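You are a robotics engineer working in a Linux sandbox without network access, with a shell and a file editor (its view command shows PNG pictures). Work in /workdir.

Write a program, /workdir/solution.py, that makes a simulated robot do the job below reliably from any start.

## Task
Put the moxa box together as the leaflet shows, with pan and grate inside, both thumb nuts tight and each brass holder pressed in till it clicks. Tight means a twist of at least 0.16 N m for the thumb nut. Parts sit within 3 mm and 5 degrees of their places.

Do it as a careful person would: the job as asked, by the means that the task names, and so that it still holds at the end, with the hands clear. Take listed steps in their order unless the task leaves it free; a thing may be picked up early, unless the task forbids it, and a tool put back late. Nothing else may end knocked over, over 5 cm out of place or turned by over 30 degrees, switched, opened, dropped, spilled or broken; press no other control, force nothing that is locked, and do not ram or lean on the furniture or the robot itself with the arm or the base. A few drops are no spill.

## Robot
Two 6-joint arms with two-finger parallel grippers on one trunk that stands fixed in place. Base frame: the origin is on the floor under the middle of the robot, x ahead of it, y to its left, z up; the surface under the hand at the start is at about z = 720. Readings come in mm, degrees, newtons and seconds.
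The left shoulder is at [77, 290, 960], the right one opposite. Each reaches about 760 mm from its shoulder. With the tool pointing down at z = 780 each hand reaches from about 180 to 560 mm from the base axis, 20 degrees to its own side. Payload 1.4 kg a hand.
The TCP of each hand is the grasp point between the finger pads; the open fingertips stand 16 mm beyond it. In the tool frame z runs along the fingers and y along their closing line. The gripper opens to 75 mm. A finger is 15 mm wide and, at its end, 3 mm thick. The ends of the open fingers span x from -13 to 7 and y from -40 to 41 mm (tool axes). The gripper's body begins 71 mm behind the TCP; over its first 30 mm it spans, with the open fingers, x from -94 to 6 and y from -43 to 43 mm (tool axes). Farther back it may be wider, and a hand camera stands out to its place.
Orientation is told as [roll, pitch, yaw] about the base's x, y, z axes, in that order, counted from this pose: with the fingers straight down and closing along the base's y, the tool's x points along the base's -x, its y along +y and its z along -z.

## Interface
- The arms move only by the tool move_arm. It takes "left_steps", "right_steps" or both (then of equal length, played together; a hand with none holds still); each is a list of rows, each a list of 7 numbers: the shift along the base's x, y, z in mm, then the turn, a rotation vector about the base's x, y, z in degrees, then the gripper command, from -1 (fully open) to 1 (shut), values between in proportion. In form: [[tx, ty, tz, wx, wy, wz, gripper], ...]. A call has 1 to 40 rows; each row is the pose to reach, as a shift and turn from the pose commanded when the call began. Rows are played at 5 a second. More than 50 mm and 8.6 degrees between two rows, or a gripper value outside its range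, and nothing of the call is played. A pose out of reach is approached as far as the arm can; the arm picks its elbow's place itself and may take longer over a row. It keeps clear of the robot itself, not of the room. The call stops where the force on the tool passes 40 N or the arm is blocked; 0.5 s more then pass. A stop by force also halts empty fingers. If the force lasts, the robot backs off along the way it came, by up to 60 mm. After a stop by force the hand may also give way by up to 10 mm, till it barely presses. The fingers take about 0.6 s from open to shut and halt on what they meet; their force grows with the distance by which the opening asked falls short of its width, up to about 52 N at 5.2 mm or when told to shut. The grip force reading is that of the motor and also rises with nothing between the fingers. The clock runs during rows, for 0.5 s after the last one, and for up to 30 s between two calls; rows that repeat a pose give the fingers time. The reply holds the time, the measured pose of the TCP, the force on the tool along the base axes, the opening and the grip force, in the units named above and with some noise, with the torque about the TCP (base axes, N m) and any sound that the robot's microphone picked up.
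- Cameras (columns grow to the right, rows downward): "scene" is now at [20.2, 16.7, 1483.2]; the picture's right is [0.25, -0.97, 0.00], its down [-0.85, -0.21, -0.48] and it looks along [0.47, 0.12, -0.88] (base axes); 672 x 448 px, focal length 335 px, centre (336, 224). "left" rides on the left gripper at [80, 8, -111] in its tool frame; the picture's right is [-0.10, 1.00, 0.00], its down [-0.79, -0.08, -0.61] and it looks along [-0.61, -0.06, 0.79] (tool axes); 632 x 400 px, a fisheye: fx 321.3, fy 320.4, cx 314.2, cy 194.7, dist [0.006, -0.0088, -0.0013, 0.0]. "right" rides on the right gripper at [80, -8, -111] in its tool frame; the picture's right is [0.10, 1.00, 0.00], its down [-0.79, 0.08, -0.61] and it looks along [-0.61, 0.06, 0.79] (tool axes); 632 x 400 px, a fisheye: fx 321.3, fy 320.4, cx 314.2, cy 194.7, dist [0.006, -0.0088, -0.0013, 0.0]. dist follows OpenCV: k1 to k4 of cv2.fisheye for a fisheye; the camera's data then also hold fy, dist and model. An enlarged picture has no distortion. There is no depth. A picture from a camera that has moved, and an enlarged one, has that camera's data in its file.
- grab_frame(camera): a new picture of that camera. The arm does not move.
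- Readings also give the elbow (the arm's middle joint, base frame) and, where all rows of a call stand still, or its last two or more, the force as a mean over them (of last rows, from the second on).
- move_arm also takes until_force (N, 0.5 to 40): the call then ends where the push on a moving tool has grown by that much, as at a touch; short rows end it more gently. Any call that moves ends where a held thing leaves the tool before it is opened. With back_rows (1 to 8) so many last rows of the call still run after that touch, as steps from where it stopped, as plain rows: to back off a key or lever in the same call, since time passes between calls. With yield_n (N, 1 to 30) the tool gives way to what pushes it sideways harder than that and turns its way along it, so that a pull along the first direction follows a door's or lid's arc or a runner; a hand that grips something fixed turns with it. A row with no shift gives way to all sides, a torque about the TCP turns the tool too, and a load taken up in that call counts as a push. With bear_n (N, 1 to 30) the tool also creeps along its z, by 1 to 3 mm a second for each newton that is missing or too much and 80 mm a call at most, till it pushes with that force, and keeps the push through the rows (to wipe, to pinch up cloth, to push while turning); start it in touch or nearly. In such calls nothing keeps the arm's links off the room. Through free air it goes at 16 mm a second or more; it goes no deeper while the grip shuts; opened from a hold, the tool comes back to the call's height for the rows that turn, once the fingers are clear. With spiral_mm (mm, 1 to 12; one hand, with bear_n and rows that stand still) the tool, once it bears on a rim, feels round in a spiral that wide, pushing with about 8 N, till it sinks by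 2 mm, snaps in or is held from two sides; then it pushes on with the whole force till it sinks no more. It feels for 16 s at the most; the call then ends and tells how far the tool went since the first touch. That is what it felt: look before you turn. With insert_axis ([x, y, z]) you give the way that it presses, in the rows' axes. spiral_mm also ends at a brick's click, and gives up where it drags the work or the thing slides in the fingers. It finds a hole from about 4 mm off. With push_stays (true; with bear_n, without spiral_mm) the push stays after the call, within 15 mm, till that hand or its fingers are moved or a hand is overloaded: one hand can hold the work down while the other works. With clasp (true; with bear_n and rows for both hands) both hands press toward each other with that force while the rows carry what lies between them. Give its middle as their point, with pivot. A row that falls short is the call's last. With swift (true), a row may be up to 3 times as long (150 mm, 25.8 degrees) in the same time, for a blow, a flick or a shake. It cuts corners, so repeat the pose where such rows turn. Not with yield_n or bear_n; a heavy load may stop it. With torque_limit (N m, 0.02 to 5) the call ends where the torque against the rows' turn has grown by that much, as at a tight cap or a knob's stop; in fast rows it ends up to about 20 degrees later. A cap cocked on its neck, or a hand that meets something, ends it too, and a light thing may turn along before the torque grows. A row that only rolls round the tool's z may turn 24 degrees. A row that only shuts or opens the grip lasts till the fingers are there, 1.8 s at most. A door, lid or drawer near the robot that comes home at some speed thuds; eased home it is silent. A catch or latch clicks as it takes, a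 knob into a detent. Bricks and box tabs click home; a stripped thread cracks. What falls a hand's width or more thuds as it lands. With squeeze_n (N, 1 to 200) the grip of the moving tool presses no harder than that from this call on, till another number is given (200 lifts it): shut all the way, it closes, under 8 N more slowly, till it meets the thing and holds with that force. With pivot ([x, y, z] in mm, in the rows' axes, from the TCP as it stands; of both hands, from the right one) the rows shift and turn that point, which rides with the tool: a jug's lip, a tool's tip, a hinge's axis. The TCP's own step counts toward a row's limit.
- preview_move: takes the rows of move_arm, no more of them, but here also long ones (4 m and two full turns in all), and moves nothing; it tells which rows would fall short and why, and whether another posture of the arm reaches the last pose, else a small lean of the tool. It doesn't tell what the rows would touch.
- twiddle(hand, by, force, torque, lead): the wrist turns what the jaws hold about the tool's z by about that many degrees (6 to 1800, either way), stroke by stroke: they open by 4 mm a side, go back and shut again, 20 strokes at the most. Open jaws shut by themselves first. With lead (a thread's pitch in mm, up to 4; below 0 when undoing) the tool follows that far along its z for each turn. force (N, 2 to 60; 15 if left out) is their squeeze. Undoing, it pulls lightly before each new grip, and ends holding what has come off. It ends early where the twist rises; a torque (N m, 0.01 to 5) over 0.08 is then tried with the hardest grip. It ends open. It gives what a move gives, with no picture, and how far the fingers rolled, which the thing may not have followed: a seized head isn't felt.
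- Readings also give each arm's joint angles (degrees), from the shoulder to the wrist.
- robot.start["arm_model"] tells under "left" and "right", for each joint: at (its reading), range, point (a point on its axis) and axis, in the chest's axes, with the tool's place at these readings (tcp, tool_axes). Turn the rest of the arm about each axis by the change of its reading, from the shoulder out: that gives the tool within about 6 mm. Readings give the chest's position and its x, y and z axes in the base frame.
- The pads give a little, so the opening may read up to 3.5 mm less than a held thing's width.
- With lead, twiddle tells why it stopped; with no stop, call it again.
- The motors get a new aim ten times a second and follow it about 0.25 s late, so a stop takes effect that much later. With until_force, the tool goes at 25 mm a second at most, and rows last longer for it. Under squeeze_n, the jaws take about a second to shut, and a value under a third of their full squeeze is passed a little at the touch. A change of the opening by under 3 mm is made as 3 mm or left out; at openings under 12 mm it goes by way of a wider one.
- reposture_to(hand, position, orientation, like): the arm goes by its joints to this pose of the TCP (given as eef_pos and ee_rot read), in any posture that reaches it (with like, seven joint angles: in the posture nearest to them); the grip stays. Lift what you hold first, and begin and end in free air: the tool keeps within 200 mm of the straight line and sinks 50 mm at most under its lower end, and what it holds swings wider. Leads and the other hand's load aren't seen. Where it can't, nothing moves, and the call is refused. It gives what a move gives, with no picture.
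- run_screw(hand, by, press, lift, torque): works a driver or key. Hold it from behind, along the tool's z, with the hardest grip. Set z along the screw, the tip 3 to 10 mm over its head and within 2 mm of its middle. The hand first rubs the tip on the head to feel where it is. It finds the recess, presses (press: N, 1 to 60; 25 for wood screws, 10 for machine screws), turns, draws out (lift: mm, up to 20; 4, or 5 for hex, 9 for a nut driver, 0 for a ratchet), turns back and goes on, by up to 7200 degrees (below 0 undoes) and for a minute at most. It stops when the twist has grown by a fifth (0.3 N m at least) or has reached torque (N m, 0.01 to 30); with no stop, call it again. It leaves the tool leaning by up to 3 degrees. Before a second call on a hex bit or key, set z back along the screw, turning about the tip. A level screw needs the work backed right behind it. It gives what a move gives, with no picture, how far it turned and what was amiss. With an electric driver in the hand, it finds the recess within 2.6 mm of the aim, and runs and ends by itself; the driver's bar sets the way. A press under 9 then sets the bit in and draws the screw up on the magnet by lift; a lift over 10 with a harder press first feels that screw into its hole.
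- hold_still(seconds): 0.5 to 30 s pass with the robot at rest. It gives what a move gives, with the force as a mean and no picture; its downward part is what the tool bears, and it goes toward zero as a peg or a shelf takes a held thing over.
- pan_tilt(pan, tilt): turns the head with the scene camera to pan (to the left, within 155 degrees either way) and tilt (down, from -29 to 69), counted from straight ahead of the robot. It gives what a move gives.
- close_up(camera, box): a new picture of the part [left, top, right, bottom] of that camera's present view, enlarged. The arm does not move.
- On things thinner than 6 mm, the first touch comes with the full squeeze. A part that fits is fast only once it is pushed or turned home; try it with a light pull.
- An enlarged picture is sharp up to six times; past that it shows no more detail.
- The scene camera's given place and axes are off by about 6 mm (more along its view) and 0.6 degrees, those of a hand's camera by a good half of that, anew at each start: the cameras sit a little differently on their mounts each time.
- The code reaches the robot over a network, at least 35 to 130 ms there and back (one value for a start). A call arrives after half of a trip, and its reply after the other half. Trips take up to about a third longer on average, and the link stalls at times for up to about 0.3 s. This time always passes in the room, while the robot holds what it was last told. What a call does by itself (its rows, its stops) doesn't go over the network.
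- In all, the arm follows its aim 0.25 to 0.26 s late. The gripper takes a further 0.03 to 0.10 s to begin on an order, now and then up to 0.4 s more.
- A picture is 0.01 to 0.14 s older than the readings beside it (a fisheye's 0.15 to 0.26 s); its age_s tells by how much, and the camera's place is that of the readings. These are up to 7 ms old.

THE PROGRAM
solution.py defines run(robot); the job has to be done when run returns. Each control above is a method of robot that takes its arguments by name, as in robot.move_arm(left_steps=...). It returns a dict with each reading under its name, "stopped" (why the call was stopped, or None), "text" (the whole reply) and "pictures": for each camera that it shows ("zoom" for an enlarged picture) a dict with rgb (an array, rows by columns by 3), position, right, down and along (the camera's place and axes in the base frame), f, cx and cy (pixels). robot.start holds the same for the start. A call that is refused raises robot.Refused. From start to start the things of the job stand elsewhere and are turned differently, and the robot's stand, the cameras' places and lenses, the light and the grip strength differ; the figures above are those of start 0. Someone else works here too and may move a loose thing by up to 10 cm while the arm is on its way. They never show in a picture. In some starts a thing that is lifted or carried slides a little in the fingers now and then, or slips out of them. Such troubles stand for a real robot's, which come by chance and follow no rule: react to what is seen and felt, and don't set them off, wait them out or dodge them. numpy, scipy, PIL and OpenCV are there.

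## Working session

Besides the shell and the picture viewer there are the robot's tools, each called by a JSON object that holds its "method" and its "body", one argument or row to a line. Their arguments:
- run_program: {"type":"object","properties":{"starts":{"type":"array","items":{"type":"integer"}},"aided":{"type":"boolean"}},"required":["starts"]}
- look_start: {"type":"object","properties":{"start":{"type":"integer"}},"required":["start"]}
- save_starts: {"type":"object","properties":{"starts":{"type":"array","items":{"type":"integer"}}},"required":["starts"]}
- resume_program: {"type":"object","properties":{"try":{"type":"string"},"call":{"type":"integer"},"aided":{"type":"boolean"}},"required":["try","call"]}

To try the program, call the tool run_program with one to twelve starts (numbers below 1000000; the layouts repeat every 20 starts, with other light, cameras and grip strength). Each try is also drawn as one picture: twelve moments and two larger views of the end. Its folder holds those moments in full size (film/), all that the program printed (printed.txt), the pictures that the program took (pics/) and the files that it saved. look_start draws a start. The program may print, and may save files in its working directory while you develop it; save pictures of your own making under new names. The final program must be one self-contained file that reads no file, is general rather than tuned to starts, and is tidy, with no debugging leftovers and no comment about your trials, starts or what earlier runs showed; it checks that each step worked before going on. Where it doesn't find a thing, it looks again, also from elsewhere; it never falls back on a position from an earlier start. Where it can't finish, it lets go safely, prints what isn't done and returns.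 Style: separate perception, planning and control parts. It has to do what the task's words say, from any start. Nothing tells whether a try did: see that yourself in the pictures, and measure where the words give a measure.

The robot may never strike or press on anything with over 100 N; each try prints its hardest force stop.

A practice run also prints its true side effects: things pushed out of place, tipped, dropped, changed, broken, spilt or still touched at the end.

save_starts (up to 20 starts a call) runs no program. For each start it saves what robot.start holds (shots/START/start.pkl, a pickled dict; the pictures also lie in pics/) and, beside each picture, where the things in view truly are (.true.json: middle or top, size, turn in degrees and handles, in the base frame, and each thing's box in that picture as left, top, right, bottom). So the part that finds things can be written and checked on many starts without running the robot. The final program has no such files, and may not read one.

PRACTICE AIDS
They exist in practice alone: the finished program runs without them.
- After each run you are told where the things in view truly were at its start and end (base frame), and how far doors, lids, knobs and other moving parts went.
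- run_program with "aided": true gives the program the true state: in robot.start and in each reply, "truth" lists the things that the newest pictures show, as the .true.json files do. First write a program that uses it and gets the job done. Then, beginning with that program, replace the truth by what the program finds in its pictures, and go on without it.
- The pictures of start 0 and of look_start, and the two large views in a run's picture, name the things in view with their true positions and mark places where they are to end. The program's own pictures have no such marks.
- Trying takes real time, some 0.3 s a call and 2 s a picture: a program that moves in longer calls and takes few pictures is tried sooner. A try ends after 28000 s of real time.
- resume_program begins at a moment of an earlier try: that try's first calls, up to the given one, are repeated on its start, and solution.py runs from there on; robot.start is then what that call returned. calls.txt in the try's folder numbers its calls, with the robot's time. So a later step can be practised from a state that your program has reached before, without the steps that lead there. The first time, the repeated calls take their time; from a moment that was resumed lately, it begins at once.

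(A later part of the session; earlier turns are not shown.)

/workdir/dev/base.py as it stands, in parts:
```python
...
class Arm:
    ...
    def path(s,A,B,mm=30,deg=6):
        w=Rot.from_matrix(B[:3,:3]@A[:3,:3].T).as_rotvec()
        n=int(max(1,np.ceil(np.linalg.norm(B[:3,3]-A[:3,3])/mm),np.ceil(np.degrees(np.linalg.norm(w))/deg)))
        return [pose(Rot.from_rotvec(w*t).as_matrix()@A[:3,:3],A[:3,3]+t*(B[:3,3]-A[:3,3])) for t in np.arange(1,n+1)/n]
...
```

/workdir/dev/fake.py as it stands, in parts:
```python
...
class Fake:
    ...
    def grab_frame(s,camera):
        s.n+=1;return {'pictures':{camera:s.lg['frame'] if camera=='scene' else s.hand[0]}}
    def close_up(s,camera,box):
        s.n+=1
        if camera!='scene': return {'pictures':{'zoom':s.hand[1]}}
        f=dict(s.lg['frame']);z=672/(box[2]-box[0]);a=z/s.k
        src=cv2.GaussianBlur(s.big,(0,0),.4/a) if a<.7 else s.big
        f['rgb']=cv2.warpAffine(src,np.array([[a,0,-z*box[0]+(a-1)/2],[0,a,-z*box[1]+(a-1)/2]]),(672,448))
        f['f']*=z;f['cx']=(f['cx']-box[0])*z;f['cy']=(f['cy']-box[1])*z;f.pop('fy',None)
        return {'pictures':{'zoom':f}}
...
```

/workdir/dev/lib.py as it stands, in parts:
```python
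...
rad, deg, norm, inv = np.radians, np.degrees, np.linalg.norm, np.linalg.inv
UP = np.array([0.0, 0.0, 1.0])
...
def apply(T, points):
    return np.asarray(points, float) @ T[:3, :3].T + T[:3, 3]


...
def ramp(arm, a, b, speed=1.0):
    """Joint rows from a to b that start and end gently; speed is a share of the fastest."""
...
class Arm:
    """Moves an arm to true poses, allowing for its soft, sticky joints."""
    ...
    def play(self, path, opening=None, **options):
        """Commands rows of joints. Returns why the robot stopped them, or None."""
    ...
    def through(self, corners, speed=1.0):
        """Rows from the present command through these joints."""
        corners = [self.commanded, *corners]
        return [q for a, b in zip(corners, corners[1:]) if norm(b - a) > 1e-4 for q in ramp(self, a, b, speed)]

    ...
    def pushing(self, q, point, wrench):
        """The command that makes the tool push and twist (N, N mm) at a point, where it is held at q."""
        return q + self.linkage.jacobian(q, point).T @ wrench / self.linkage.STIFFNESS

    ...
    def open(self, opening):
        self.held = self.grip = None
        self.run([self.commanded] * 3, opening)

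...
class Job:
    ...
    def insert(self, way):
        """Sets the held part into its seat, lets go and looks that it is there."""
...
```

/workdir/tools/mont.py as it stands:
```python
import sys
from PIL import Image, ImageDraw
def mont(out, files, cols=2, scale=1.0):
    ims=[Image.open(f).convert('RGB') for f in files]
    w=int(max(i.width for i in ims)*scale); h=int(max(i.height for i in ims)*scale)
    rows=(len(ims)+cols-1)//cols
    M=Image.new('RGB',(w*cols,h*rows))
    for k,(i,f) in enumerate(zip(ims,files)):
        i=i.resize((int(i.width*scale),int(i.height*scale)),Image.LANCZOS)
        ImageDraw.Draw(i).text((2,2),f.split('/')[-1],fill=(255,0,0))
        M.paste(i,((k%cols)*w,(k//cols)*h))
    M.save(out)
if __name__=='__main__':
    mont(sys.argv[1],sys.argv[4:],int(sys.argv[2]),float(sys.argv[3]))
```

{"method": "run_program", "body": {
  "starts": [200,201,202,204,206,210,211,213,217,218]
}}

```text
start 200: the program ran to its end; ended at 1346 s after 629 calls; force stops 0; side effects: none; picture: runs/031_start200/film.png
truly, at the start (base frame, mm): ash pan middle [388.0, 340.0, 743.0], turned -90.0 degrees; ember grate middle [393.0, 500.0, 743.0], turned -90.0 degrees; moxa box lid middle [543.0, 400.0, 752.0], turned -90.0 degrees; moxa stick middle [478.0, -55.0, 779.0], turned -90.0 degrees; moxa stick middle [478.0, -118.0, 779.0], turned -90.0 degrees; moxa stick middle [478.0, -181.0, 779.0], turned -90.0 degrees; moxa stick middle [478.0, -244.0, 779.0], turned -90.0 degrees; thumb nut middle [419.0, 130.0, 743.0], turned -149.0 degrees; thumb nut middle [319.0, 183.0, 732.0], turned 91.0 degrees; brass holder middle [591.0, -44.0, 750.0], turned -35.0 degrees; brass holder middle [458.0, 60.0, 750.0], turned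 -62.0 degrees; brass holder middle [299.0, -14.0, 734.0], turned -72.0 degrees; brass holder middle [358.0, -338.0, 736.0], turned 113.0 degrees; moxa box work board middle [488.0, 150.0, 736.0], turned -90.0 degrees; moxa box middle [568.0, 150.0, 775.0], turned -90.0 degrees
truly, at the end (base frame, mm): moxa box lid middle [566.0, 152.0, 812.0], turned -90.0 degrees; moxa stick middle [600.0, 111.0, 835.0], turned -61.0 degrees; moxa stick middle [599.0, 192.0, 835.0], turned -59.0 degrees; moxa stick middle [533.0, 192.0, 835.0], turned -55.0 degrees; moxa stick middle [534.0, 112.0, 835.0], turned -49.0 degrees; thumb nut middle [567.0, 71.0, 813.0], turned 175.0 degrees; thumb nut middle [567.0, 229.0, 813.0], turned -39.0 degrees; brass holder middle [599.0, 112.0, 802.0], turned -52.0 degrees; brass holder middle [533.0, 192.0, 802.0], turned -173.0 degrees; brass holder middle [599.0, 192.0, 802.0], turned 83.0 degrees; brass holder middle [533.0, 112.0, 802.0], turned 83.0 degrees
The moxa box is put together.

start 201: the program ran to its end; ended at 1404 s after 701 calls; force stops 0; side effects: none; picture: runs/031_start201/film.png
truly, at the start (base frame, mm): ash pan middle [388.0, 340.0, 743.0], turned -90.0 degrees; ember grate middle [393.0, 500.0, 743.0], turned -90.0 degrees; moxa box lid middle [543.0, 400.0, 752.0], turned -90.0 degrees; moxa stick middle [478.0, -55.0, 779.0], turned -90.0 degrees; moxa stick middle [478.0, -118.0, 779.0], turned -90.0 degrees; moxa stick middle [478.0, -181.0, 779.0], turned -90.0 degrees; moxa stick middle [478.0, -244.0, 779.0], turned -90.0 degrees; thumb nut middle [309.0, 262.0, 729.0], turned -103.0 degrees; thumb nut middle [440.0, 154.0, 743.0], turned 19.0 degrees; brass holder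 middle [297.0, 36.0, 734.0], turned -64.0 degrees; brass holder middle [575.0, 27.0, 750.0], turned -11.0 degrees; brass holder middle [575.0, -164.0, 750.0], turned -95.0 degrees; brass holder middle [343.0, -309.0, 734.0], turned 145.0 degrees; moxa box work board middle [488.0, 150.0, 736.0], turned -90.0 degrees; moxa box middle [568.0, 150.0, 775.0], turned -90.0 degrees
truly, at the end (base frame, mm): moxa box lid middle [566.0, 151.0, 812.0], turned -90.0 degrees; moxa stick middle [599.0, 112.0, 835.0], turned -60.0 degrees; moxa stick middle [600.0, 192.0, 835.0], turned -59.0 degrees; moxa stick middle [533.0, 192.0, 835.0], turned -54.0 degrees; moxa stick middle [534.0, 111.0, 835.0], turned -61.0 degrees; thumb nut middle [567.0, 71.0, 813.0], turned 162.0 degrees; thumb nut middle [567.0, 229.0, 813.0], turned 29.0 degrees; brass holder middle [599.0, 191.0, 802.0], turned -110.0 degrees; brass holder middle [599.0, 111.0, 802.0], turned -45.0 degrees; brass holder middle [533.0, 191.0, 802.0], turned -112.0 degrees; brass holder middle [533.0, 111.0, 802.0], turned -98.0 degrees
the left arm was stopped: stopped in row 4 (left hand): the held thing left the tool; the commanded pose is now the measured one
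the right arm was stopped: stopped in row 18 (right hand): the arm was blocked; the commanded pose is now the measured one
The moxa box is put together.

start 202: the program ran to its end; ended at 1378 s after 714 calls; force stops 0; side effects: none; picture: runs/031_start202/film.png
truly, at the start (base frame, mm): ash pan middle [388.0, 390.0, 743.0], turned -90.0 degrees; ember grate middle [393.0, 550.0, 743.0], turned -90.0 degrees; moxa box lid middle [543.0, 450.0, 752.0], turned -90.0 degrees; moxa stick middle [478.0, -5.0, 779.0], turned -90.0 degrees; moxa stick middle [478.0, -68.0, 779.0], turned -90.0 degrees; moxa stick middle [478.0, -131.0, 779.0], turned -90.0 degrees; moxa stick middle [478.0, -194.0, 779.0], turned -90.0 degrees; thumb nut middle [365.0, 227.0, 743.0], turned 37.0 degrees; thumb nut middle [314.0, 210.0, 734.0], turned 30.0 degrees; brass holder middle [333.0, 46.0, 750.0], turned 117.0 degrees; brass holder middle [473.0, 39.0, 750.0], turned -29.0 degrees; brass holder middle [308.0, 128.0, 736.0], turned 8.0 degrees; brass holder middle [301.0, -229.0, 736.0], turned -21.0 degrees; moxa box work board middle [488.0, 200.0, 736.0], turned -90.0 degrees; moxa box middle [568.0, 200.0, 775.0], turned -90.0 degrees
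truly, at the end (base frame, mm): moxa box lid middle [566.0, 202.0, 812.0], turned -90.0 degrees; moxa stick middle [600.0, 162.0, 835.0], turned -59.0 degrees; moxa stick middle [600.0, 242.0, 835.0], turned -64.0 degrees; moxa stick middle [534.0, 241.0, 835.0], turned -57.0 degrees; moxa stick middle [533.0, 162.0, 835.0], turned -60.0 degrees; thumb nut middle [567.0, 121.0, 813.0], turned 3.0 degrees; thumb nut middle [567.0, 279.0, 813.0], turned -93.0 degrees; brass holder middle [533.0, 162.0, 802.0], turned 146.0 degrees; brass holder middle [599.0, 242.0, 802.0], turned 6.0 degrees; brass holder middle [599.0, 162.0, 802.0], turned 31.0 degrees; brass holder middle [533.0, 242.0, 802.0], turned 23.0 degrees
the left arm was stopped: stopped in row 9 (left hand): the held thing left the tool; the commanded pose is now the measured one
The moxa box is put together.

start 204: the program ran to its end; ended at 1306 s after 708 calls; force stops 0; side effects: none; picture: runs/031_start204/film.png
truly, at the start (base frame, mm): ash pan middle [388.0, 240.0, 743.0], turned -90.0 degrees; ember grate middle [393.0, 400.0, 743.0], turned -90.0 degrees; moxa box lid middle [543.0, 300.0, 752.0], turned -90.0 degrees; moxa stick middle [478.0, -155.0, 779.0], turned -90.0 degrees; moxa stick middle [478.0, -218.0, 779.0], turned -90.0 degrees; moxa stick middle [478.0, -281.0, 779.0], turned -90.0 degrees; moxa stick middle [478.0, -344.0, 779.0], turned -90.0 degrees; thumb nut middle [432.0, 63.0, 743.0], turned 109.0 degrees; thumb nut middle [362.0, 12.0, 743.0], turned -115.0 degrees; brass holder middle [378.0, -279.0, 750.0], turned 115.0 degrees; brass holder middle [261.0, -279.0, 736.0], turned 50.0 degrees; brass holder middle [534.0, -243.0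, 750.0], turned 175.0 degrees; brass holder middle [348.0, -375.0, 750.0], turned 64.0 degrees; moxa box work board middle [488.0, 50.0, 736.0], turned -90.0 degrees; moxa box middle [568.0, 50.0, 775.0], turned -90.0 degrees
truly, at the end (base frame, mm): moxa box lid middle [567.0, 51.0, 812.0], turned -90.0 degrees; moxa stick middle [601.0, 11.0, 835.0], turned -75.0 degrees; moxa stick middle [601.0, 91.0, 835.0], turned -53.0 degrees; moxa stick middle [536.0, 92.0, 836.0], turned -55.0 degrees; moxa stick middle [535.0, 11.0, 835.0], turned -62.0 degrees; thumb nut middle [568.0, 129.0, 813.0], turned 95.0 degrees; thumb nut middle [568.0, -29.0, 813.0], turned -152.0 degrees; brass holder middle [600.0, 11.0, 802.0], turned 142.0 degrees; brass holder middle [535.0, 92.0, 803.0], turned -128.0 degrees; brass holder middle [534.0, 12.0, 802.0], turned -155.0 degrees; brass holder middle [601.0, 91.0, 802.0], turned -175.0 degrees
The moxa box is put together.

start 206: the program ran to its end; ended at 1270 s after 632 calls; force stops 0; side effects: none; picture: runs/031_start206/film.png
truly, at the start (base frame, mm): ash pan middle [388.0, 340.0, 743.0], turned -90.0 degrees; ember grate middle [393.0, 500.0, 743.0], turned -90.0 degrees; moxa box lid middle [543.0, 400.0, 752.0], turned -90.0 degrees; moxa stick middle [478.0, -55.0, 779.0], turned -90.0 degrees; moxa stick middle [478.0, -118.0, 779.0], turned -90.0 degrees; moxa stick middle [478.0, -181.0, 779.0], turned -90.0 degrees; moxa stick middle [478.0, -244.0, 779.0], turned -90.0 degrees; thumb nut middle [361.0, 232.0, 743.0], turned 101.0 degrees; thumb nut middle [363.0, 153.0, 743.0], turned -171.0 degrees; brass holder middle [347.0, 25.0, 750.0], turned -117.0 degrees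; brass holder middle [330.0, -220.0, 750.0], turned 43.0 degrees; brass holder middle [293.0, -156.0, 736.0], turned -56.0 degrees; brass holder middle [333.0, -336.0, 734.0], turned -57.0 degrees; moxa box work board middle [488.0, 150.0, 736.0], turned -90.0 degrees; moxa box middle [568.0, 150.0, 775.0], turned -90.0 degrees
truly, at the end (base frame, mm): moxa box lid middle [567.0, 151.0, 812.0], turned -90.0 degrees; moxa stick middle [600.0, 111.0, 835.0], turned -71.0 degrees; moxa stick middle [600.0, 191.0, 835.0], turned -56.0 degrees; moxa stick middle [534.0, 191.0, 835.0], turned -61.0 degrees; moxa stick middle [534.0, 112.0, 835.0], turned -57.0 degrees; thumb nut middle [567.0, 71.0, 813.0], turned 42.0 degrees; thumb nut middle [568.0, 229.0, 813.0], turned 171.0 degrees; brass holder middle [599.0, 111.0, 802.0], turned -84.0 degrees; brass holder middle [534.0, 192.0, 802.0], turned 96.0 degrees; brass holder middle [600.0, 191.0, 802.0], turned -7.0 degrees; brass holder middle [533.0, 112.0, 802.0], turned 142.0 degrees
the left fingers met something on their way down
the left fingers met something on their way down
The moxa box is put together.

start 210: the program ran to its end; ended at 1440 s after 697 calls; force stops 0; side effects: none; picture: runs/031_start210/film.png
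truly, at the start (base frame, mm): ash pan middle [388.0, 340.0, 743.0], turned -90.0 degrees; ember grate middle [393.0, 500.0, 743.0], turned -90.0 degrees; moxa box lid middle [543.0, 400.0, 752.0], turned -90.0 degrees; moxa stick middle [478.0, -55.0, 779.0], turned -90.0 degrees; moxa stick middle [478.0, -118.0, 779.0], turned -90.0 degrees; moxa stick middle [478.0, -181.0, 779.0], turned -90.0 degrees; moxa stick middle [478.0, -244.0, 779.0], turned -90.0 degrees; thumb nut middle [295.0, 138.0, 729.0], turned 75.0 degrees; thumb nut middle [341.0, 194.0, 743.0], turned -170.0 degrees; brass holder middle [547.0, -190.0, 750.0], turned -143.0 degrees; brass holder middle [273.0, -140.0, 736.0], turned -33.0 degrees; brass holder middle [295.0, -4.0, 736.0], turned 152.0 degrees; brass holder middle [336.0, -262.0, 750.0], turned -95.0 degrees; moxa box work board middle [488.0, 150.0, 736.0], turned -90.0 degrees; moxa box middle [568.0, 150.0, 775.0], turned -90.0 degrees
truly, at the end (base frame, mm): moxa box lid middle [567.0, 151.0, 812.0], turned -90.0 degrees; moxa stick middle [600.0, 111.0, 835.0], turned -62.0 degrees; moxa stick middle [600.0, 191.0, 835.0], turned -48.0 degrees; moxa stick middle [535.0, 191.0, 835.0], turned -58.0 degrees; moxa stick middle [534.0, 112.0, 835.0], turned -55.0 degrees; thumb nut middle [567.0, 71.0, 813.0], turned 120.0 degrees; thumb nut middle [569.0, 229.0, 813.0], turned 172.0 degrees; brass holder middle [534.0, 192.0, 802.0], turned -99.0 degrees; brass holder middle [534.0, 112.0, 802.0], turned -37.0 degrees; brass holder middle [600.0, 111.0, 802.0], turned -174.0 degrees; brass holder middle [600.0, 191.0, 802.0], turned -39.0 degrees
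the left fingers met something on their way down
the right arm was stopped: stopped in row 9 (right hand): the held thing left the tool; the commanded pose is now the measured one
The moxa box is put together.

start 211: the program ran to its end; ended at 1219 s after 595 calls; force stops 0; side effects: none; picture: runs/031_start211/film.png
truly, at the start (base frame, mm): ash pan middle [388.0, 340.0, 743.0], turned -90.0 degrees; ember grate middle [393.0, 500.0, 743.0], turned -90.0 degrees; moxa box lid middle [543.0, 400.0, 752.0], turned -90.0 degrees; moxa stick middle [478.0, -55.0, 779.0], turned -90.0 degrees; moxa stick middle [478.0, -118.0, 779.0], turned -90.0 degrees; moxa stick middle [478.0, -181.0, 779.0], turned -90.0 degrees; moxa stick middle [478.0, -244.0, 779.0], turned -90.0 degrees; thumb nut middle [423.0, 240.0, 743.0], turned 85.0 degrees; thumb nut middle [305.0, 234.0, 732.0], turned 75.0 degrees; brass holder middle [428.0, -153.0, 750.0], turned -1.0 degrees; brass holder middle [551.0, -50.0, 750.0], turned 56.0 degrees; brass holder middle [458.0, 34.0, 750.0], turned 96.0 degrees; brass holder middle [335.0, -246.0, 750.0], turned 141.0 degrees; moxa box work board middle [488.0, 150.0, 736.0], turned -90.0 degrees; moxa box middle [568.0, 150.0, 775.0], turned -90.0 degrees
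truly, at the end (base frame, mm): moxa box lid middle [566.0, 152.0, 812.0], turned -90.0 degrees; moxa stick middle [600.0, 111.0, 835.0], turned -58.0 degrees; moxa stick middle [600.0, 192.0, 835.0], turned -58.0 degrees; moxa stick middle [533.0, 191.0, 835.0], turned -59.0 degrees; moxa stick middle [534.0, 112.0, 835.0], turned -52.0 degrees; thumb nut middle [567.0, 71.0, 813.0], turned 45.0 degrees; thumb nut middle [568.0, 229.0, 813.0], turned 142.0 degrees; brass holder middle [599.0, 192.0, 802.0], turned 36.0 degrees; brass holder middle [533.0, 192.0, 802.0], turned 52.0 degrees; brass holder middle [599.0, 112.0, 802.0], turned 126.0 degrees; brass holder middle [533.0, 112.0, 802.0], turned 174.0 degrees
the thumb nut lies otherwise than it seemed
The moxa box is put together.

start 213: the program ran to its end; ended at 1240 s after 621 calls; force stops 0; side effects: none; picture: runs/031_start213/film.png
truly, at the start (base frame, mm): ash pan middle [290.0, 111.0, 737.0], turned 72.0 degrees; ember grate middle [393.0, 500.0, 743.0], turned -90.0 degrees; moxa box lid middle [543.0, 400.0, 752.0], turned -90.0 degrees; moxa stick middle [478.0, -55.0, 779.0], turned -90.0 degrees; moxa stick middle [478.0, -118.0, 779.0], turned -90.0 degrees; moxa stick middle [478.0, -181.0, 779.0], turned -90.0 degrees; moxa stick middle [478.0, -244.0, 779.0], turned -90.0 degrees; thumb nut middle [302.0, 231.0, 729.0], turned -71.0 degrees; thumb nut middle [425.0, 134.0, 743.0], turned -112.0 degrees; brass holder middle [551.0, -145.0, 750.0], turned 179.0 degrees; brass holder middle [457.0, 65.0, 750.0], turned 100.0 degrees; brass holder middle [305.0, -210.0, 736.0], turned -167.0 degrees; brass holder middle [357.0, -310.0, 734.0], turned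 -23.0 degrees; moxa box work board middle [488.0, 150.0, 736.0], turned -90.0 degrees
truly, at the end (base frame, mm): moxa box lid middle [568.0, 151.0, 812.0], turned -90.0 degrees; moxa stick middle [602.0, 111.0, 835.0], turned -60.0 degrees; moxa stick middle [601.0, 190.0, 835.0], turned -63.0 degrees; moxa stick middle [536.0, 191.0, 835.0], turned -57.0 degrees; moxa stick middle [535.0, 111.0, 835.0], turned -58.0 degrees; thumb nut middle [567.0, 71.0, 813.0], turned -170.0 degrees; thumb nut middle [569.0, 229.0, 813.0], turned -132.0 degrees; brass holder middle [535.0, 191.0, 802.0], turned 157.0 degrees; brass holder middle [601.0, 111.0, 802.0], turned 114.0 degrees; brass holder middle [601.0, 191.0, 802.0], turned -127.0 degrees; brass holder middle [535.0, 111.0, 802.0], turned 67.0 degrees
The moxa box is put together.

start 217: the program ran to its end; ended at 1327 s after 639 calls; force stops 0; side effects: none; picture: runs/031_start217/film.png
truly, at the start (base frame, mm): ash pan middle [388.0, 240.0, 743.0], turned -90.0 degrees; ember grate middle [393.0, 400.0, 743.0], turned -90.0 degrees; moxa box lid middle [543.0, 300.0, 752.0], turned -90.0 degrees; moxa stick middle [478.0, -155.0, 779.0], turned -90.0 degrees; moxa stick middle [478.0, -218.0, 779.0], turned -90.0 degrees; moxa stick middle [478.0, -281.0, 779.0], turned -90.0 degrees; moxa stick middle [478.0, -344.0, 779.0], turned -90.0 degrees; thumb nut middle [301.0, 16.0, 732.0], turned -75.0 degrees; thumb nut middle [314.0, 105.0, 729.0], turned 171.0 degrees; brass holder middle [288.0, -162.0, 734.0], turned 92.0 degrees; brass holder middle [391.0, -175.0, 750.0], turned -111.0 degrees; brass holder middle [427.0, -67.0, 750.0], turned 168.0 degrees;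 brass holder middle [336.0, -358.0, 750.0], turned 124.0 degrees
truly, at the end (base frame, mm): moxa box lid middle [566.0, 50.0, 812.0], turned -90.0 degrees; moxa stick middle [599.0, 11.0, 835.0], turned -78.0 degrees; moxa stick middle [599.0, 90.0, 835.0], turned -61.0 degrees; moxa stick middle [533.0, 91.0, 835.0], turned -57.0 degrees; moxa stick middle [533.0, 10.0, 835.0], turned -50.0 degrees; thumb nut middle [567.0, 129.0, 813.0], turned 77.0 degrees; thumb nut middle [567.0, -29.0, 813.0], turned 116.0 degrees; brass holder middle [533.0, 10.0, 802.0], turned -38.0 degrees; brass holder middle [599.0, 90.0, 802.0], turned -81.0 degrees; brass holder middle [599.0, 10.0, 802.0], turned 172.0 degrees; brass holder middle [533.0, 90.0, 802.0], turned 111.0 degrees
The moxa box is put together.

start 218: the program ran to its end; ended at 1216 s after 577 calls; force stops 0; side effects: none; picture: runs/031_start218/film.png
truly, at the start (base frame, mm): ash pan middle [388.0, 340.0, 743.0], turned -90.0 degrees; ember grate middle [393.0, 500.0, 743.0], turned -90.0 degrees; moxa box lid middle [543.0, 400.0, 752.0], turned -90.0 degrees; moxa stick middle [478.0, -55.0, 779.0], turned -90.0 degrees; moxa stick middle [478.0, -118.0, 779.0], turned -90.0 degrees; moxa stick middle [478.0, -181.0, 779.0], turned -90.0 degrees; moxa stick middle [478.0, -244.0, 779.0], turned -90.0 degrees; thumb nut middle [337.0, 117.0, 743.0], turned -73.0 degrees; thumb nut middle [400.0, 194.0, 743.0], turned 66.0 degrees; brass holder middle [244.0, -72.0, 734.0], turned -114.0 degrees; brass holder middle [265.0, -238.0, 736.0], turned -15.0 degrees; brass holder middle [557.0, -140.0, 750.0], turned 13.0 degrees; brass holder middle [349.0, -337.0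, 736.0], turned 60.0 degrees; moxa box work board middle [488.0, 150.0, 736.0], turned -90.0 degrees; moxa box middle [568.0, 150.0, 775.0], turned -90.0 degrees
truly, at the end (base frame, mm): moxa box lid middle [566.0, 152.0, 812.0], turned -90.0 degrees; moxa stick middle [599.0, 111.0, 835.0], turned -59.0 degrees; moxa stick middle [600.0, 192.0, 835.0], turned -62.0 degrees; moxa stick middle [533.0, 192.0, 835.0], turned -58.0 degrees; moxa stick middle [534.0, 112.0, 835.0], turned -45.0 degrees; thumb nut middle [567.0, 71.0, 813.0], turned -93.0 degrees; thumb nut middle [568.0, 229.0, 813.0], turned 49.0 degrees; brass holder middle [599.0, 191.0, 802.0], turned -53.0 degrees; brass holder middle [533.0, 192.0, 802.0], turned -82.0 degrees; brass holder middle [599.0, 111.0, 802.0], turned -23.0 degrees; brass holder middle [533.0, 112.0, 802.0], turned 53.0 degrees
The moxa box is put together.
```

```bash
cd /workdir && ls runs/031_start204 && head -5 runs/031_start204/calls.txt && grep -n -i "snap\|click\|heard" runs/031_start204/calls.txt | cut -c1-200; for d in runs/031_*; do echo $d $(grep -c -i snap $d/calls.txt); done
```

```text
calls.txt
film
film.png
pics
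printed.txt
solution.py
1 3.6 s move_arm
2 5.6 s move_arm
3 6.7 s pan_tilt
4 6.8 s grab_frame
5 8.8 s move_arm
runs/031_start200 0
runs/031_start201 0
runs/031_start202 0
runs/031_start204 0
runs/031_start206 0
runs/031_start210 0
runs/031_start211 0
runs/031_start213 0
runs/031_start217 0
runs/031_start218 0
```

View /workdir/runs/031_start204/film.png

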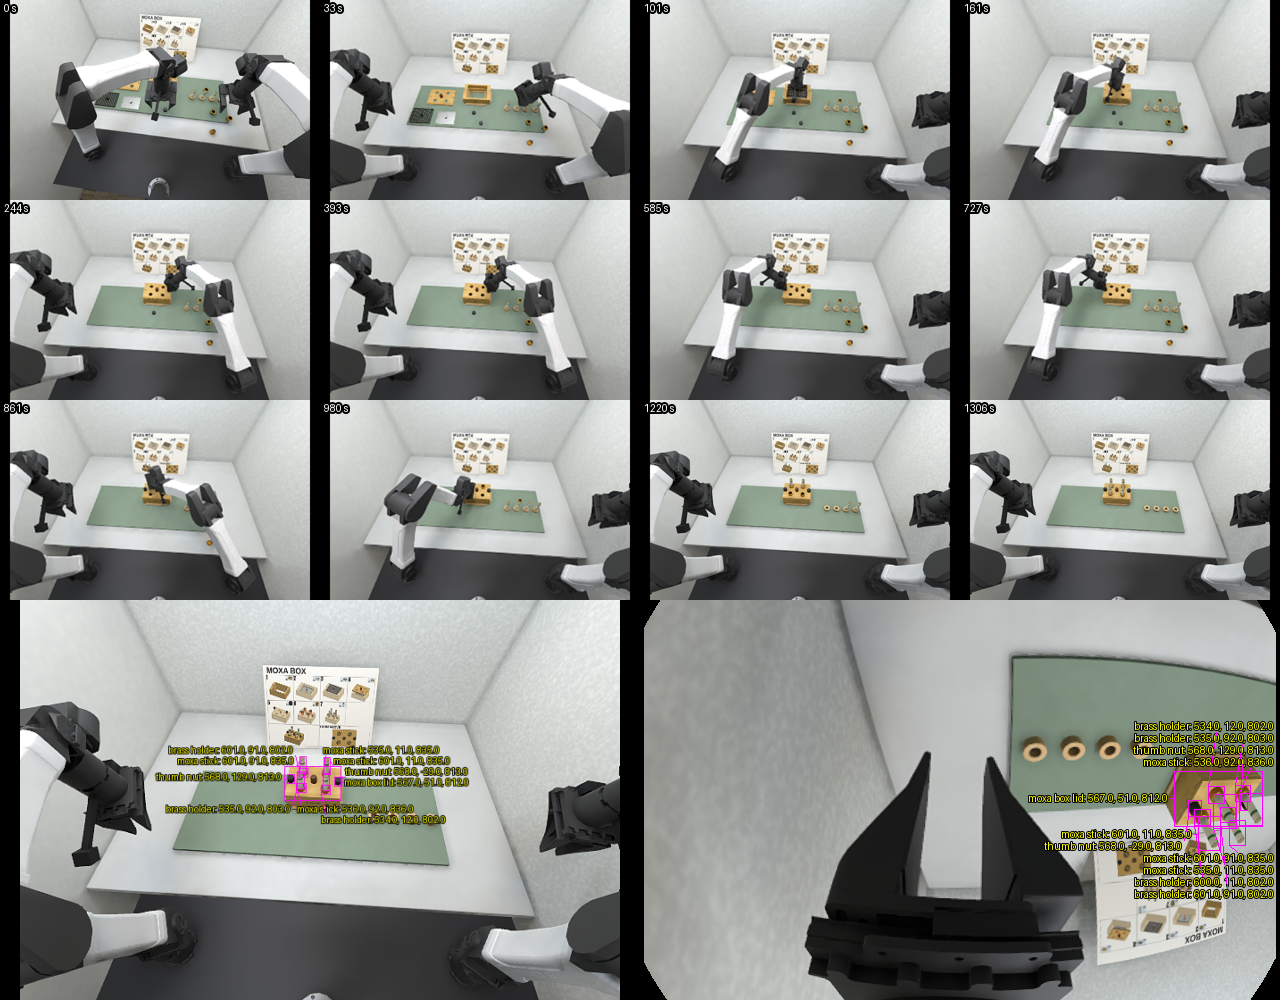

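```bash
cd /workdir && awk '{printf "%s:%s:%s ", $1,$2,substr($4,1,1)} NR%12==0{print ""}' runs/031_start204/calls.txt | sed -n 24,52p; python3 tools/pic.py 031_start204 500 2>&1 | tail -3; cat tools/pic.py
```

```text
277:497.1:m 278:500.3:m 279:503.4:m 280:505.2:m 281:506.2:m 282:507.1:m 283:508.3:m 284:510.7:m 285:510.7:g 286:510.9:c 287:516.0:m 288:516.1:g 
289:519.3:m 290:522.7:m 291:524.7:m 292:525.6:m 293:528.2:m 294:533.0:m 295:538.3:m 296:540.9:m 297:545.7:m 298:551.1:m 299:553.8:m 300:558.8:m 
301:564.4:m 302:567.0:m 303:571.7:m 304:577.1:m 305:579.9:m 306:584.8:m 307:590.1:m 308:592.9:m 309:597.7:m 310:603.1:m 311:606.0:m 312:610.8:m 
313:616.2:m 314:618.7:m 315:623.5:m 316:628.9:m 317:631.5:m 318:636.2:m 319:641.7:m 320:644.5:m 321:649.3:m 322:654.6:m 323:657.2:m 324:662.0:m 
325:667.6:m 326:670.1:m 327:674.9:m 328:680.5:m 329:683.1:m 330:687.9:m 331:693.5:m 332:696.2:m 333:701.0:m 334:706.4:m 335:708.9:m 336:713.7:m 
337:719.1:m 338:721.7:m 339:727.2:m 340:732.6:m 341:734.0:m 342:735.4:m 343:736.7:m 344:738.1:m 345:739.5:m 346:740.8:m 347:741.8:m 348:743.2:m 
349:745.8:m 350:745.8:g 351:745.9:c 352:750.0:m 353:750.1:g 354:750.2:c 355:750.2:c 356:750.3:c 357:750.4:c 358:750.5:c 359:750.5:c 360:750.8:c 
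361:751.0:c 362:751.4:c 363:751.9:c 364:752.4:c 365:753.0:c 366:754.0:c 367:755.0:c 368:764.2:m 369:764.2:g 370:764.3:c 371:768.3:m 372:769.8:m 
373:771.2:m 374:773.8:m 375:778.1:m 376:778.1:g 377:778.3:c 378:781.7:m 379:784.9:m 380:788.1:m 381:789.8:m 382:792.0:m 383:792.1:g 384:792.2:c 
385:795.7:m 386:798.9:m 387:800.6:m 388:802.4:m 389:803.1:m 390:807.3:m 391:808.3:m 392:809.7:m 393:812.2:m 394:812.3:g 395:812.4:c 396:816.9:m 
397:817.0:g 398:817.0:c 399:817.1:c 400:817.2:c 401:817.2:c 402:817.3:c 403:817.4:c 404:817.6:c 405:817.8:c 406:818.1:c 407:818.6:c 408:819.2:c 
409:820.1:c 410:821.0:c 411:826.5:m 412:826.6:g 413:826.7:c 414:830.9:m 415:834.1:m 416:837.2:m 417:838.8:m 418:840.2:m 419:842.7:m 420:849.1:m 
421:849.2:g 422:849.3:c 423:852.8:m 424:855.9:m 425:859.1:m 426:860.9:m 427:862.6:m 428:863.6:m 429:868.2:m 430:869.1:m 431:870.5:m 432:873.1:m 
433:873.1:g 434:873.2:c 435:879.0:m 436:879.0:g 437:879.1:c 438:879.1:c 439:879.2:c 440:879.3:c 441:879.3:c 442:879.4:c 443:879.6:c 444:879.8:c 
445:880.1:c 446:880.6:c 447:881.4:c 448:882.0:c 449:893.2:m 450:893.3:g 451:893.4:c 452:897.4:m 453:899.1:m 454:900.1:m 455:901.5:m 456:904.0:m 
457:909.8:m 458:909.9:g 459:910.0:c 460:911.8:m 461:915.0:m 462:916.8:m 463:917.8:m 464:918.7:m 465:920.1:m 466:922.7:m 467:927.3:m 468:927.4:g 
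469:927.4:c 470:927.5:c 471:927.6:c 472:927.6:c 473:927.7:c 474:927.8:c 475:927.9:c 476:928.1:c 477:928.5:c 478:928.8:c 479:929.4:c 480:930.4:c 
481:931.1:c 482:937.1:m 483:937.2:g 484:937.3:c 485:941.1:m 486:943.3:m 487:944.6:m 488:947.2:m 489:954.2:m 490:954.3:g 491:954.5:c 492:957.9:m 
493:961.1:m 494:962.9:m 495:964.8:m 496:964.9:g 497:965.1:c 498:968.3:m 499:971.5:m 500:973.3:m 501:975.0:m 502:975.8:m 503:979.9:m 504:984.4:m 
505:989.5:m 506:990.5:m 507:991.9:m 508:994.4:m 509:994.5:g 510:994.6:c 511:998.6:m 512:998.6:g 513:1001.9:m 514:1003.5:m 515:1004.8:m 516:1007.6:m 
517:1010.8:m 518:1014.4:m 519:1018.1:m 520:1022.0:m 521:1023.8:m 522:1025.3:m 523:1026.3:m 524:1027.7:m 525:1030.2:m 526:1030.3:g 527:1030.5:c 528:1034.5:m 
529:1034.6:g 530:1034.7:c 531:1034.7:c 532:1034.8:c 533:1034.9:c 534:1035.0:c 535:1035.0:c 536:1035.2:c 537:1035.5:c 538:1035.8:c 539:1036.8:c 540:1040.0:m 
541:1040.0:g 542:1040.1:c 543:1040.3:c 544:1041.0:c 545:1041.7:c 546:1045.1:m 547:1045.2:g 548:1045.3:c 549:1045.5:c 550:1046.3:c 551:1047.2:c 552:1050.9:m 
553:1050.9:g 554:1051.2:c 555:1054.9:m 556:1060.5:m 557:1060.6:g 558:1060.7:c 559:1064.6:m 560:1066.1:m 561:1067.5:m 562:1070.1:m 563:1074.0:m 564:1074.0:g 
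565:1074.2:c 566:1077.5:m 567:1079.2:m 568:1081.2:m 569:1081.3:g 570:1081.5:c 571:1084.7:m 572:1087.9:m 573:1089.7:m 574:1091.8:m 575:1091.9:g 576:1092.1:c 
577:1095.3:m 578:1097.1:m 579:1099.1:m 580:1099.1:g 581:1099.3:c 582:1102.6:m 583:1104.3:m 584:1106.1:m 585:1106.9:m 586:1110.0:m 587:1111.0:m 588:1112.4:m 
589:1115.0:m 590:1115.0:g 591:1115.1:c 592:1120.3:m 593:1120.3:g 594:1120.4:c 595:1120.5:c 596:1120.5:c 597:1120.6:c 598:1120.7:c 599:1120.8:c 600:1125.9:m 
601:1125.9:g 602:1126.0:c 603:1129.3:m 604:1131.7:m 605:1134.2:m 606:1136.8:m 607:1140.9:m 608:1141.0:g 609:1141.1:c 610:1144.4:m 611:1147.5:m 612:1150.9:m 
613:1152.7:m 614:1154.5:m 615:1155.8:m 616:1156.8:m 617:1158.2:m 618:1161.0:m 619:1161.0:g 620:1161.1:c 621:1166.2:m 622:1166.3:g 623:1166.3:c 624:1166.4:c 
    m=pics(sys.argv[1]);print(*[m[int(c)] for c in sys.argv[2:]])
                                ~^^^^^^^^
KeyError: 500
"""pic.py RUNDIR CALL... : picture files of these calls"""
import sys,glob,os
def pics(run):
    calls=[int(l.split()[0]) for l in open(f'/workdir/runs/{run}/calls.txt') if l.split()[-1] in ('grab_frame','close_up')]
    fs=sorted(glob.glob(f'/workdir/runs/{run}/pics/*.png'),key=lambda f:int(os.path.basename(f).split('_')[0]))
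    fs=[f for f in fs if int(os.path.basename(f).split('_')[0])>0]
    assert len(fs)==len(calls),(len(fs),len(calls))
    return dict(zip(calls,fs))
if __name__=='__main__':
    m=pics(sys.argv[1]);print(*[m[int(c)] for c in sys.argv[2:]])
```

```bash
cd /workdir && python3 tools/mont.py v/a.png 3 0.7 $(python3 tools/pic.py 031_start204 496 497 509 510 512 526 527 433 434)
```

```text
(no output)
```

View /workdir/v/a.png

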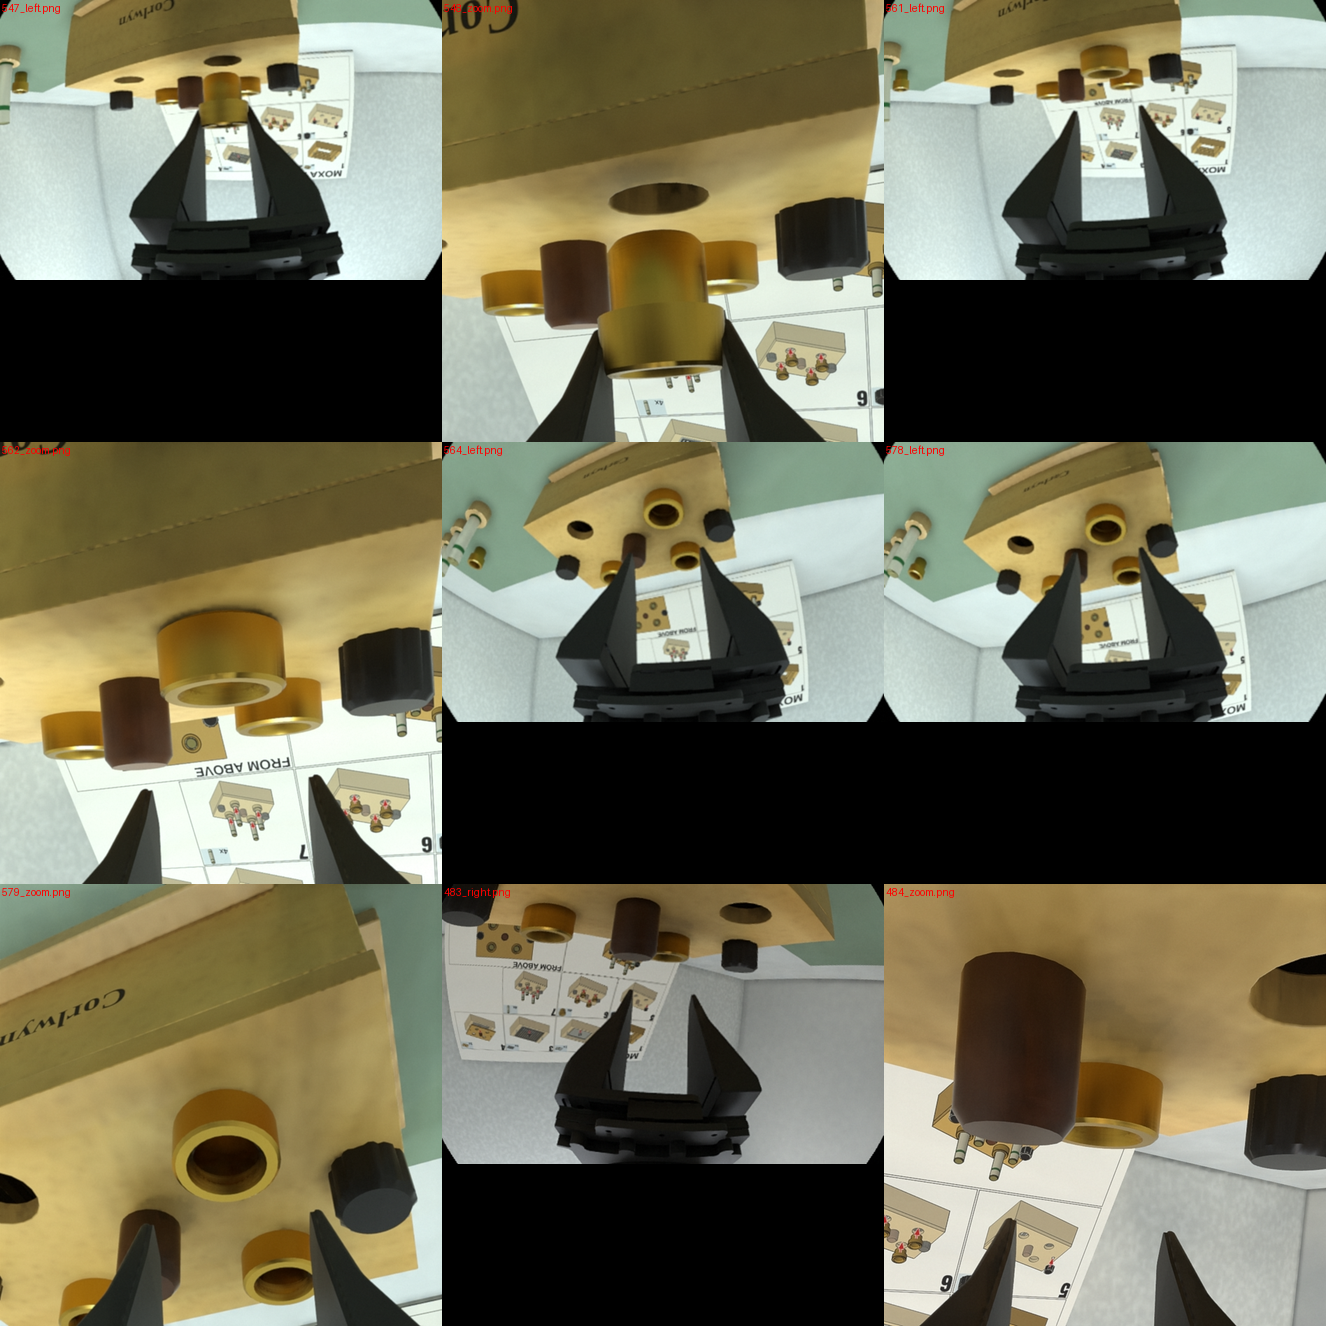

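```bash
cd /workdir && cp solution.py dev/solution_031.py && cat > solution.py <<'EOF'
import sys; sys.path.insert(0,'/workdir/dev'); import harness as H
from util import *
def run(robot):
    R=H.SPY=H.Spy(robot)
    print(robot.start['text'][:900])
    st=dict(robot.start); st['pictures']={'left':R.grab_frame(camera='left')['pictures']['left']}
    R.start=st; arm=Arm(R,'left')
    R.close_up(camera='left',box=[216,60,416,260])
    def tr(): 
        R.grab_frame(camera='left');R.close_up(camera='left',box=[216,60,416,260])
        print([ (t['centre'],t['tilt']) for t in R.truth if 'holder' in t['name'] and abs(t['centre'][0]-535)<10 or 'lid' in t['name']])
    tr()
    rest=arm.joints; pt=apply(arm.tool,(0,0,9))-UP*9
    print(deg(rest).round(1))
    for f in (10,16,22,27,31,34,37):
        hard=arm.pushing(rest,pt,np.r_[-f*UP,0,0,0])
        s=arm.play([*arm.through([hard],0.6),hard,hard],0.0)
        r=arm.reply;print(f,s,r['left_eef_pos'],r['left_ee_rot'],r['left_contact_force'],r['left_wrist_torque'],r['left_width'],r.get('heard'));tr()
        if s: break
    arm.play(arm.through([rest]))
    tr()
EOF
```

```text
(no output)
```

{"method": "resume_program", "body": {
  "try": "031_start204",
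  "call": 515,
  "aided": true
}}

```text
start 204: the program ran to its end; ended at 1018 s after 28 calls; force stops 0; side effects: moxa holder2 is still touched; picture: runs/032_start204/film.png
truly, at the start (base frame, mm): ash pan middle [388.0, 240.0, 743.0], turned -90.0 degrees; ember grate middle [393.0, 400.0, 743.0], turned -90.0 degrees; moxa box lid middle [543.0, 300.0, 752.0], turned -90.0 degrees; moxa stick middle [478.0, -155.0, 779.0], turned -90.0 degrees; moxa stick middle [478.0, -218.0, 779.0], turned -90.0 degrees; moxa stick middle [478.0, -281.0, 779.0], turned -90.0 degrees; moxa stick middle [478.0, -344.0, 779.0], turned -90.0 degrees; thumb nut middle [432.0, 63.0, 743.0], turned 109.0 degrees; thumb nut middle [362.0, 12.0, 743.0], turned -115.0 degrees; brass holder middle [378.0, -279.0, 750.0], turned 115.0 degrees; brass holder middle [261.0, -279.0, 736.0], turned 50.0 degrees; brass holder middle [534.0, -243.0, 750.0], turned 175.0 degrees; brass holder middle [348.0, -375.0, 750.0], turned 64.0 degrees; moxa box work board middle [488.0, 50.0, 736.0], turned -90.0 degrees; moxa box middle [568.0, 50.0, 775.0], turned -90.0 degrees
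truly, at the end (base frame, mm): moxa box lid middle [567.0, 51.0, 812.0], turned -90.0 degrees; moxa stick middle [478.0, -155.0, 779.0], turned -90.0 degrees; moxa stick middle [478.0, -218.0, 779.0], turned -90.0 degrees; moxa stick middle [478.0, -281.0, 779.0], turned -90.0 degrees; moxa stick middle [478.0, -344.0, 779.0], turned -90.0 degrees; thumb nut middle [568.0, 129.0, 813.0], turned 95.0 degrees; thumb nut middle [567.0, -29.0, 813.0], turned -152.0 degrees; brass holder middle [600.0, 11.0, 802.0], turned 142.0 degrees; brass holder middle [534.0, 92.0, 803.0], turned -128.0 degrees; brass holder middle [534.0, -243.0, 750.0], turned 175.0 degrees; brass holder middle [601.0, 91.0, 802.0], turned -175.0 degrees; moxa box middle [568.0, 50.0, 775.0], turned -90.0 degrees; moxa box work board middle [488.0, 50.0, 736.0], turned -90.0 degrees; moxa box leaflet middle [896.0, 50.0, 853.0], turned -89.0 degrees
time: 1004.8
left_eef_pos: [530.7, 96.9, 819.9]
left_ee_rot: [-0.6, -17.5, -16.5]
left_contact_force: [-1.1, 0.1, -0.1]
left_mean force: [-0.92, 0.62, 0.18]
left_wrist_torque: [0.0, 0.0, -0.01]
left_width: 27.8
left_finger_force: 53.0
left_joint angles: [23.2, 54.6, 0.0, 60.7, 47.2, 91.4, 6.4]
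left_elbow: [276.0, 207.2, 1113.0]
right_eef_pos: [255.1, -439.3, 1030.5]
right_ee_rot: [0.7, -9.6, -10.9]
right_contact_force: [-0.5, -0.7, -0.1]
right_mean force: [-0.16, 0.17, -0.38]
right_wrist_torque: [-0.02, -0.01, 0.0]
right_width: 39.2
right_finger_force: 0.2
right_joint angles: [-34.4, -5.0, 0.0, 96.9, 79.6, 85.6, -23.3]
right_elbow: [57.9, -297.8, 1223.1]
left joints allow a turn about the tool's z of: [130.0, -110.0]
chest position: [-0.1, 0.0, 959.9]
chest axes: [[1.0, 0.0, 0.0], [0.0, 1.0, 0.0], [0.0, 0.0, 1.0]]
head pan, tilt: [3.4, 56.9]
[([567.0, 51.0, 812.0], 0), ([534.0, 92.0, 803.0], 0), ([534.0, -243.0, 750.0], 0)]
[-23.3  54.6  60.8  47.2   1.4  -6.4]
10 None [529.3, 97.2, 817.9] [-0.7, -17.1, -16.4] [0.6, 0.5, 8.8] [-0.03, -0.06, 0.03] 27.8 None
[([567.0, 51.0, 812.0], 0), ([534.0, 92.0, 803.0], 0), ([534.0, -243.0, 750.0], 0)]
16 None [528.9, 97.5, 816.8] [-0.6, -16.9, -16.5] [0.0, -0.4, 18.0] [0.0, -0.17, -0.01] 27.8 None
[([567.0, 51.0, 812.0], 0), ([534.0, 91.0, 803.0], 0), ([534.0, -243.0, 750.0], 0)]
22 None [526.8, 98.2, 814.1] [-0.5, -16.1, -16.4] [-1.3, 0.4, 23.8] [-0.04, -0.12, 0.03] 27.8 snap
[([567.0, 51.0, 812.0], 0), ([535.0, 92.0, 802.0], 0), ([534.0, -243.0, 750.0], 0)]
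27 None [524.3, 99.8, 808.3] [-0.3, -15.2, -16.4] [-1.2, 1.0, 28.1] [-0.13, -0.25, 0.02] 27.8 None
[([567.0, 51.0, 812.0], 0), ([535.0, 92.0, 802.0], 0), ([534.0, -243.0, 750.0], 0)]
31 None [523.6, 101.0, 807.5] [-0.3, -14.9, -16.4] [-2.5, 1.0, 30.7] [-0.13, -0.29, 0.03] 27.8 None
[([567.0, 51.0, 812.0], 0), ([535.0, 92.0, 802.0], 0), ([534.0, -243.0, 750.0], 0)]
34 None [523.2, 101.3, 807.0] [-0.3, -14.8, -16.4] [-0.2, -0.7, 34.8] [0.03, 0.02, 0.04] 27.8 None
[([567.0, 51.0, 812.0], 0), ([535.0, 92.0, 802.0], 0), ([534.0, -243.0, 750.0], 0)]
37 None [522.8, 101.6, 806.7] [-0.3, -14.7, -16.4] [-0.1, -0.9, 37.1] [0.06, -0.08, 0.07] 27.8 None
[([567.0, 51.0, 812.0], 0), ([535.0, 92.0, 802.0], 0), ([534.0, -243.0, 750.0], 0)]
[([567.0, 51.0, 812.0], 0), ([534.0, 92.0, 803.0], 0), ([534.0, -243.0, 750.0], 0)]
```

```bash
cd /workdir && cat > solution.py <<'EOF'
import sys; sys.path.insert(0,'/workdir/dev'); import harness as H
from util import *
def run(robot):
    R=H.SPY=H.Spy(robot)
    st=dict(robot.start); st['pictures']={'left':R.grab_frame(camera='left')['pictures']['left']}
    R.start=st; arm=Arm(R,'left');arm.opening=0.
    def tr(tag): 
        r=arm.reply;R.grab_frame(camera='left');R.close_up(camera='left',box=[216,60,416,260])
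        print(tag,r['left_eef_pos'],r['left_contact_force'],r['left_width'],r.get('heard'),[t['centre'] for t in R.truth if 'holder' in t['name'] and norm(np.array(t['centre'][:2])-[535,92])<10])
    tr('start')
    rest=arm.joints; pt=apply(arm.tool,(0,0,9))-UP*9
    for f in (22,27,31):
        hard=arm.pushing(rest,pt,np.r_[-f*UP,0,0,0])
        s=arm.play([*arm.through([hard],0.6),hard,hard,*ramp(arm,hard,rest,0.8)],0.0);tr(f)
        if s: break
    arm.run(arm.through([arm.joints]));tr('eased')
    arm.open(40);tr('open')
EOF
```

```text
(no output)
```

{"method": "resume_program", "body": {
  "try": "031_start204",
  "call": 515,
  "aided": true
}}

```text
start 204: the program ran to its end; ended at 1018 s after 18 calls; force stops 0; side effects: none; picture: runs/033_start204/film.png
truly, at the start (base frame, mm): ash pan middle [388.0, 240.0, 743.0], turned -90.0 degrees; ember grate middle [393.0, 400.0, 743.0], turned -90.0 degrees; moxa box lid middle [543.0, 300.0, 752.0], turned -90.0 degrees; moxa stick middle [478.0, -155.0, 779.0], turned -90.0 degrees; moxa stick middle [478.0, -218.0, 779.0], turned -90.0 degrees; moxa stick middle [478.0, -281.0, 779.0], turned -90.0 degrees; moxa stick middle [478.0, -344.0, 779.0], turned -90.0 degrees; thumb nut middle [432.0, 63.0, 743.0], turned 109.0 degrees; thumb nut middle [362.0, 12.0, 743.0], turned -115.0 degrees; brass holder middle [378.0, -279.0, 750.0], turned 115.0 degrees; brass holder middle [261.0, -279.0, 736.0], turned 50.0 degrees; brass holder middle [534.0, -243.0, 750.0], turned 175.0 degrees; brass holder middle [348.0, -375.0, 750.0], turned 64.0 degrees; moxa box work board middle [488.0, 50.0, 736.0], turned -90.0 degrees; moxa box middle [568.0, 50.0, 775.0], turned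 -90.0 degrees
truly, at the end (base frame, mm): moxa box lid middle [567.0, 51.0, 812.0], turned -90.0 degrees; moxa stick middle [478.0, -155.0, 779.0], turned -90.0 degrees; moxa stick middle [478.0, -218.0, 779.0], turned -90.0 degrees; moxa stick middle [478.0, -281.0, 779.0], turned -90.0 degrees; moxa stick middle [478.0, -344.0, 779.0], turned -90.0 degrees; thumb nut middle [568.0, 129.0, 813.0], turned 95.0 degrees; thumb nut middle [567.0, -29.0, 813.0], turned -152.0 degrees; brass holder middle [600.0, 11.0, 802.0], turned 142.0 degrees; brass holder middle [534.0, 91.0, 803.0], turned -127.0 degrees; brass holder middle [534.0, -243.0, 750.0], turned 175.0 degrees; brass holder middle [600.0, 91.0, 802.0], turned -175.0 degrees; moxa box middle [568.0, 50.0, 775.0], turned -90.0 degrees; moxa box work board middle [488.0, 50.0, 736.0], turned -90.0 degrees; moxa box leaflet middle [896.0, 50.0, 853.0], turned -89.0 degrees
start [530.7, 96.9, 819.9] [-1.1, 0.1, -0.1] 27.8 None [[534.0, 92.0, 803.0]]
22 [530.6, 96.5, 820.4] [1.9, -1.2, 0.1] 27.8 None [[534.0, 92.0, 803.0]]
27 [530.9, 94.9, 820.4] [2.8, -1.2, 0.7] 27.8 None [[535.0, 92.0, 803.0]]
31 [530.4, 96.1, 820.5] [3.1, -1.1, 0.6] 27.8 None [[534.0, 92.0, 803.0]]
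eased [531.0, 97.0, 820.2] [3.9, -1.9, 1.9] 27.8 None [[534.0, 91.0, 803.0]]
open [530.5, 96.2, 820.0] [0.4, -0.1, 0.0] 40.0 None [[534.0, 91.0, 803.0]]
```

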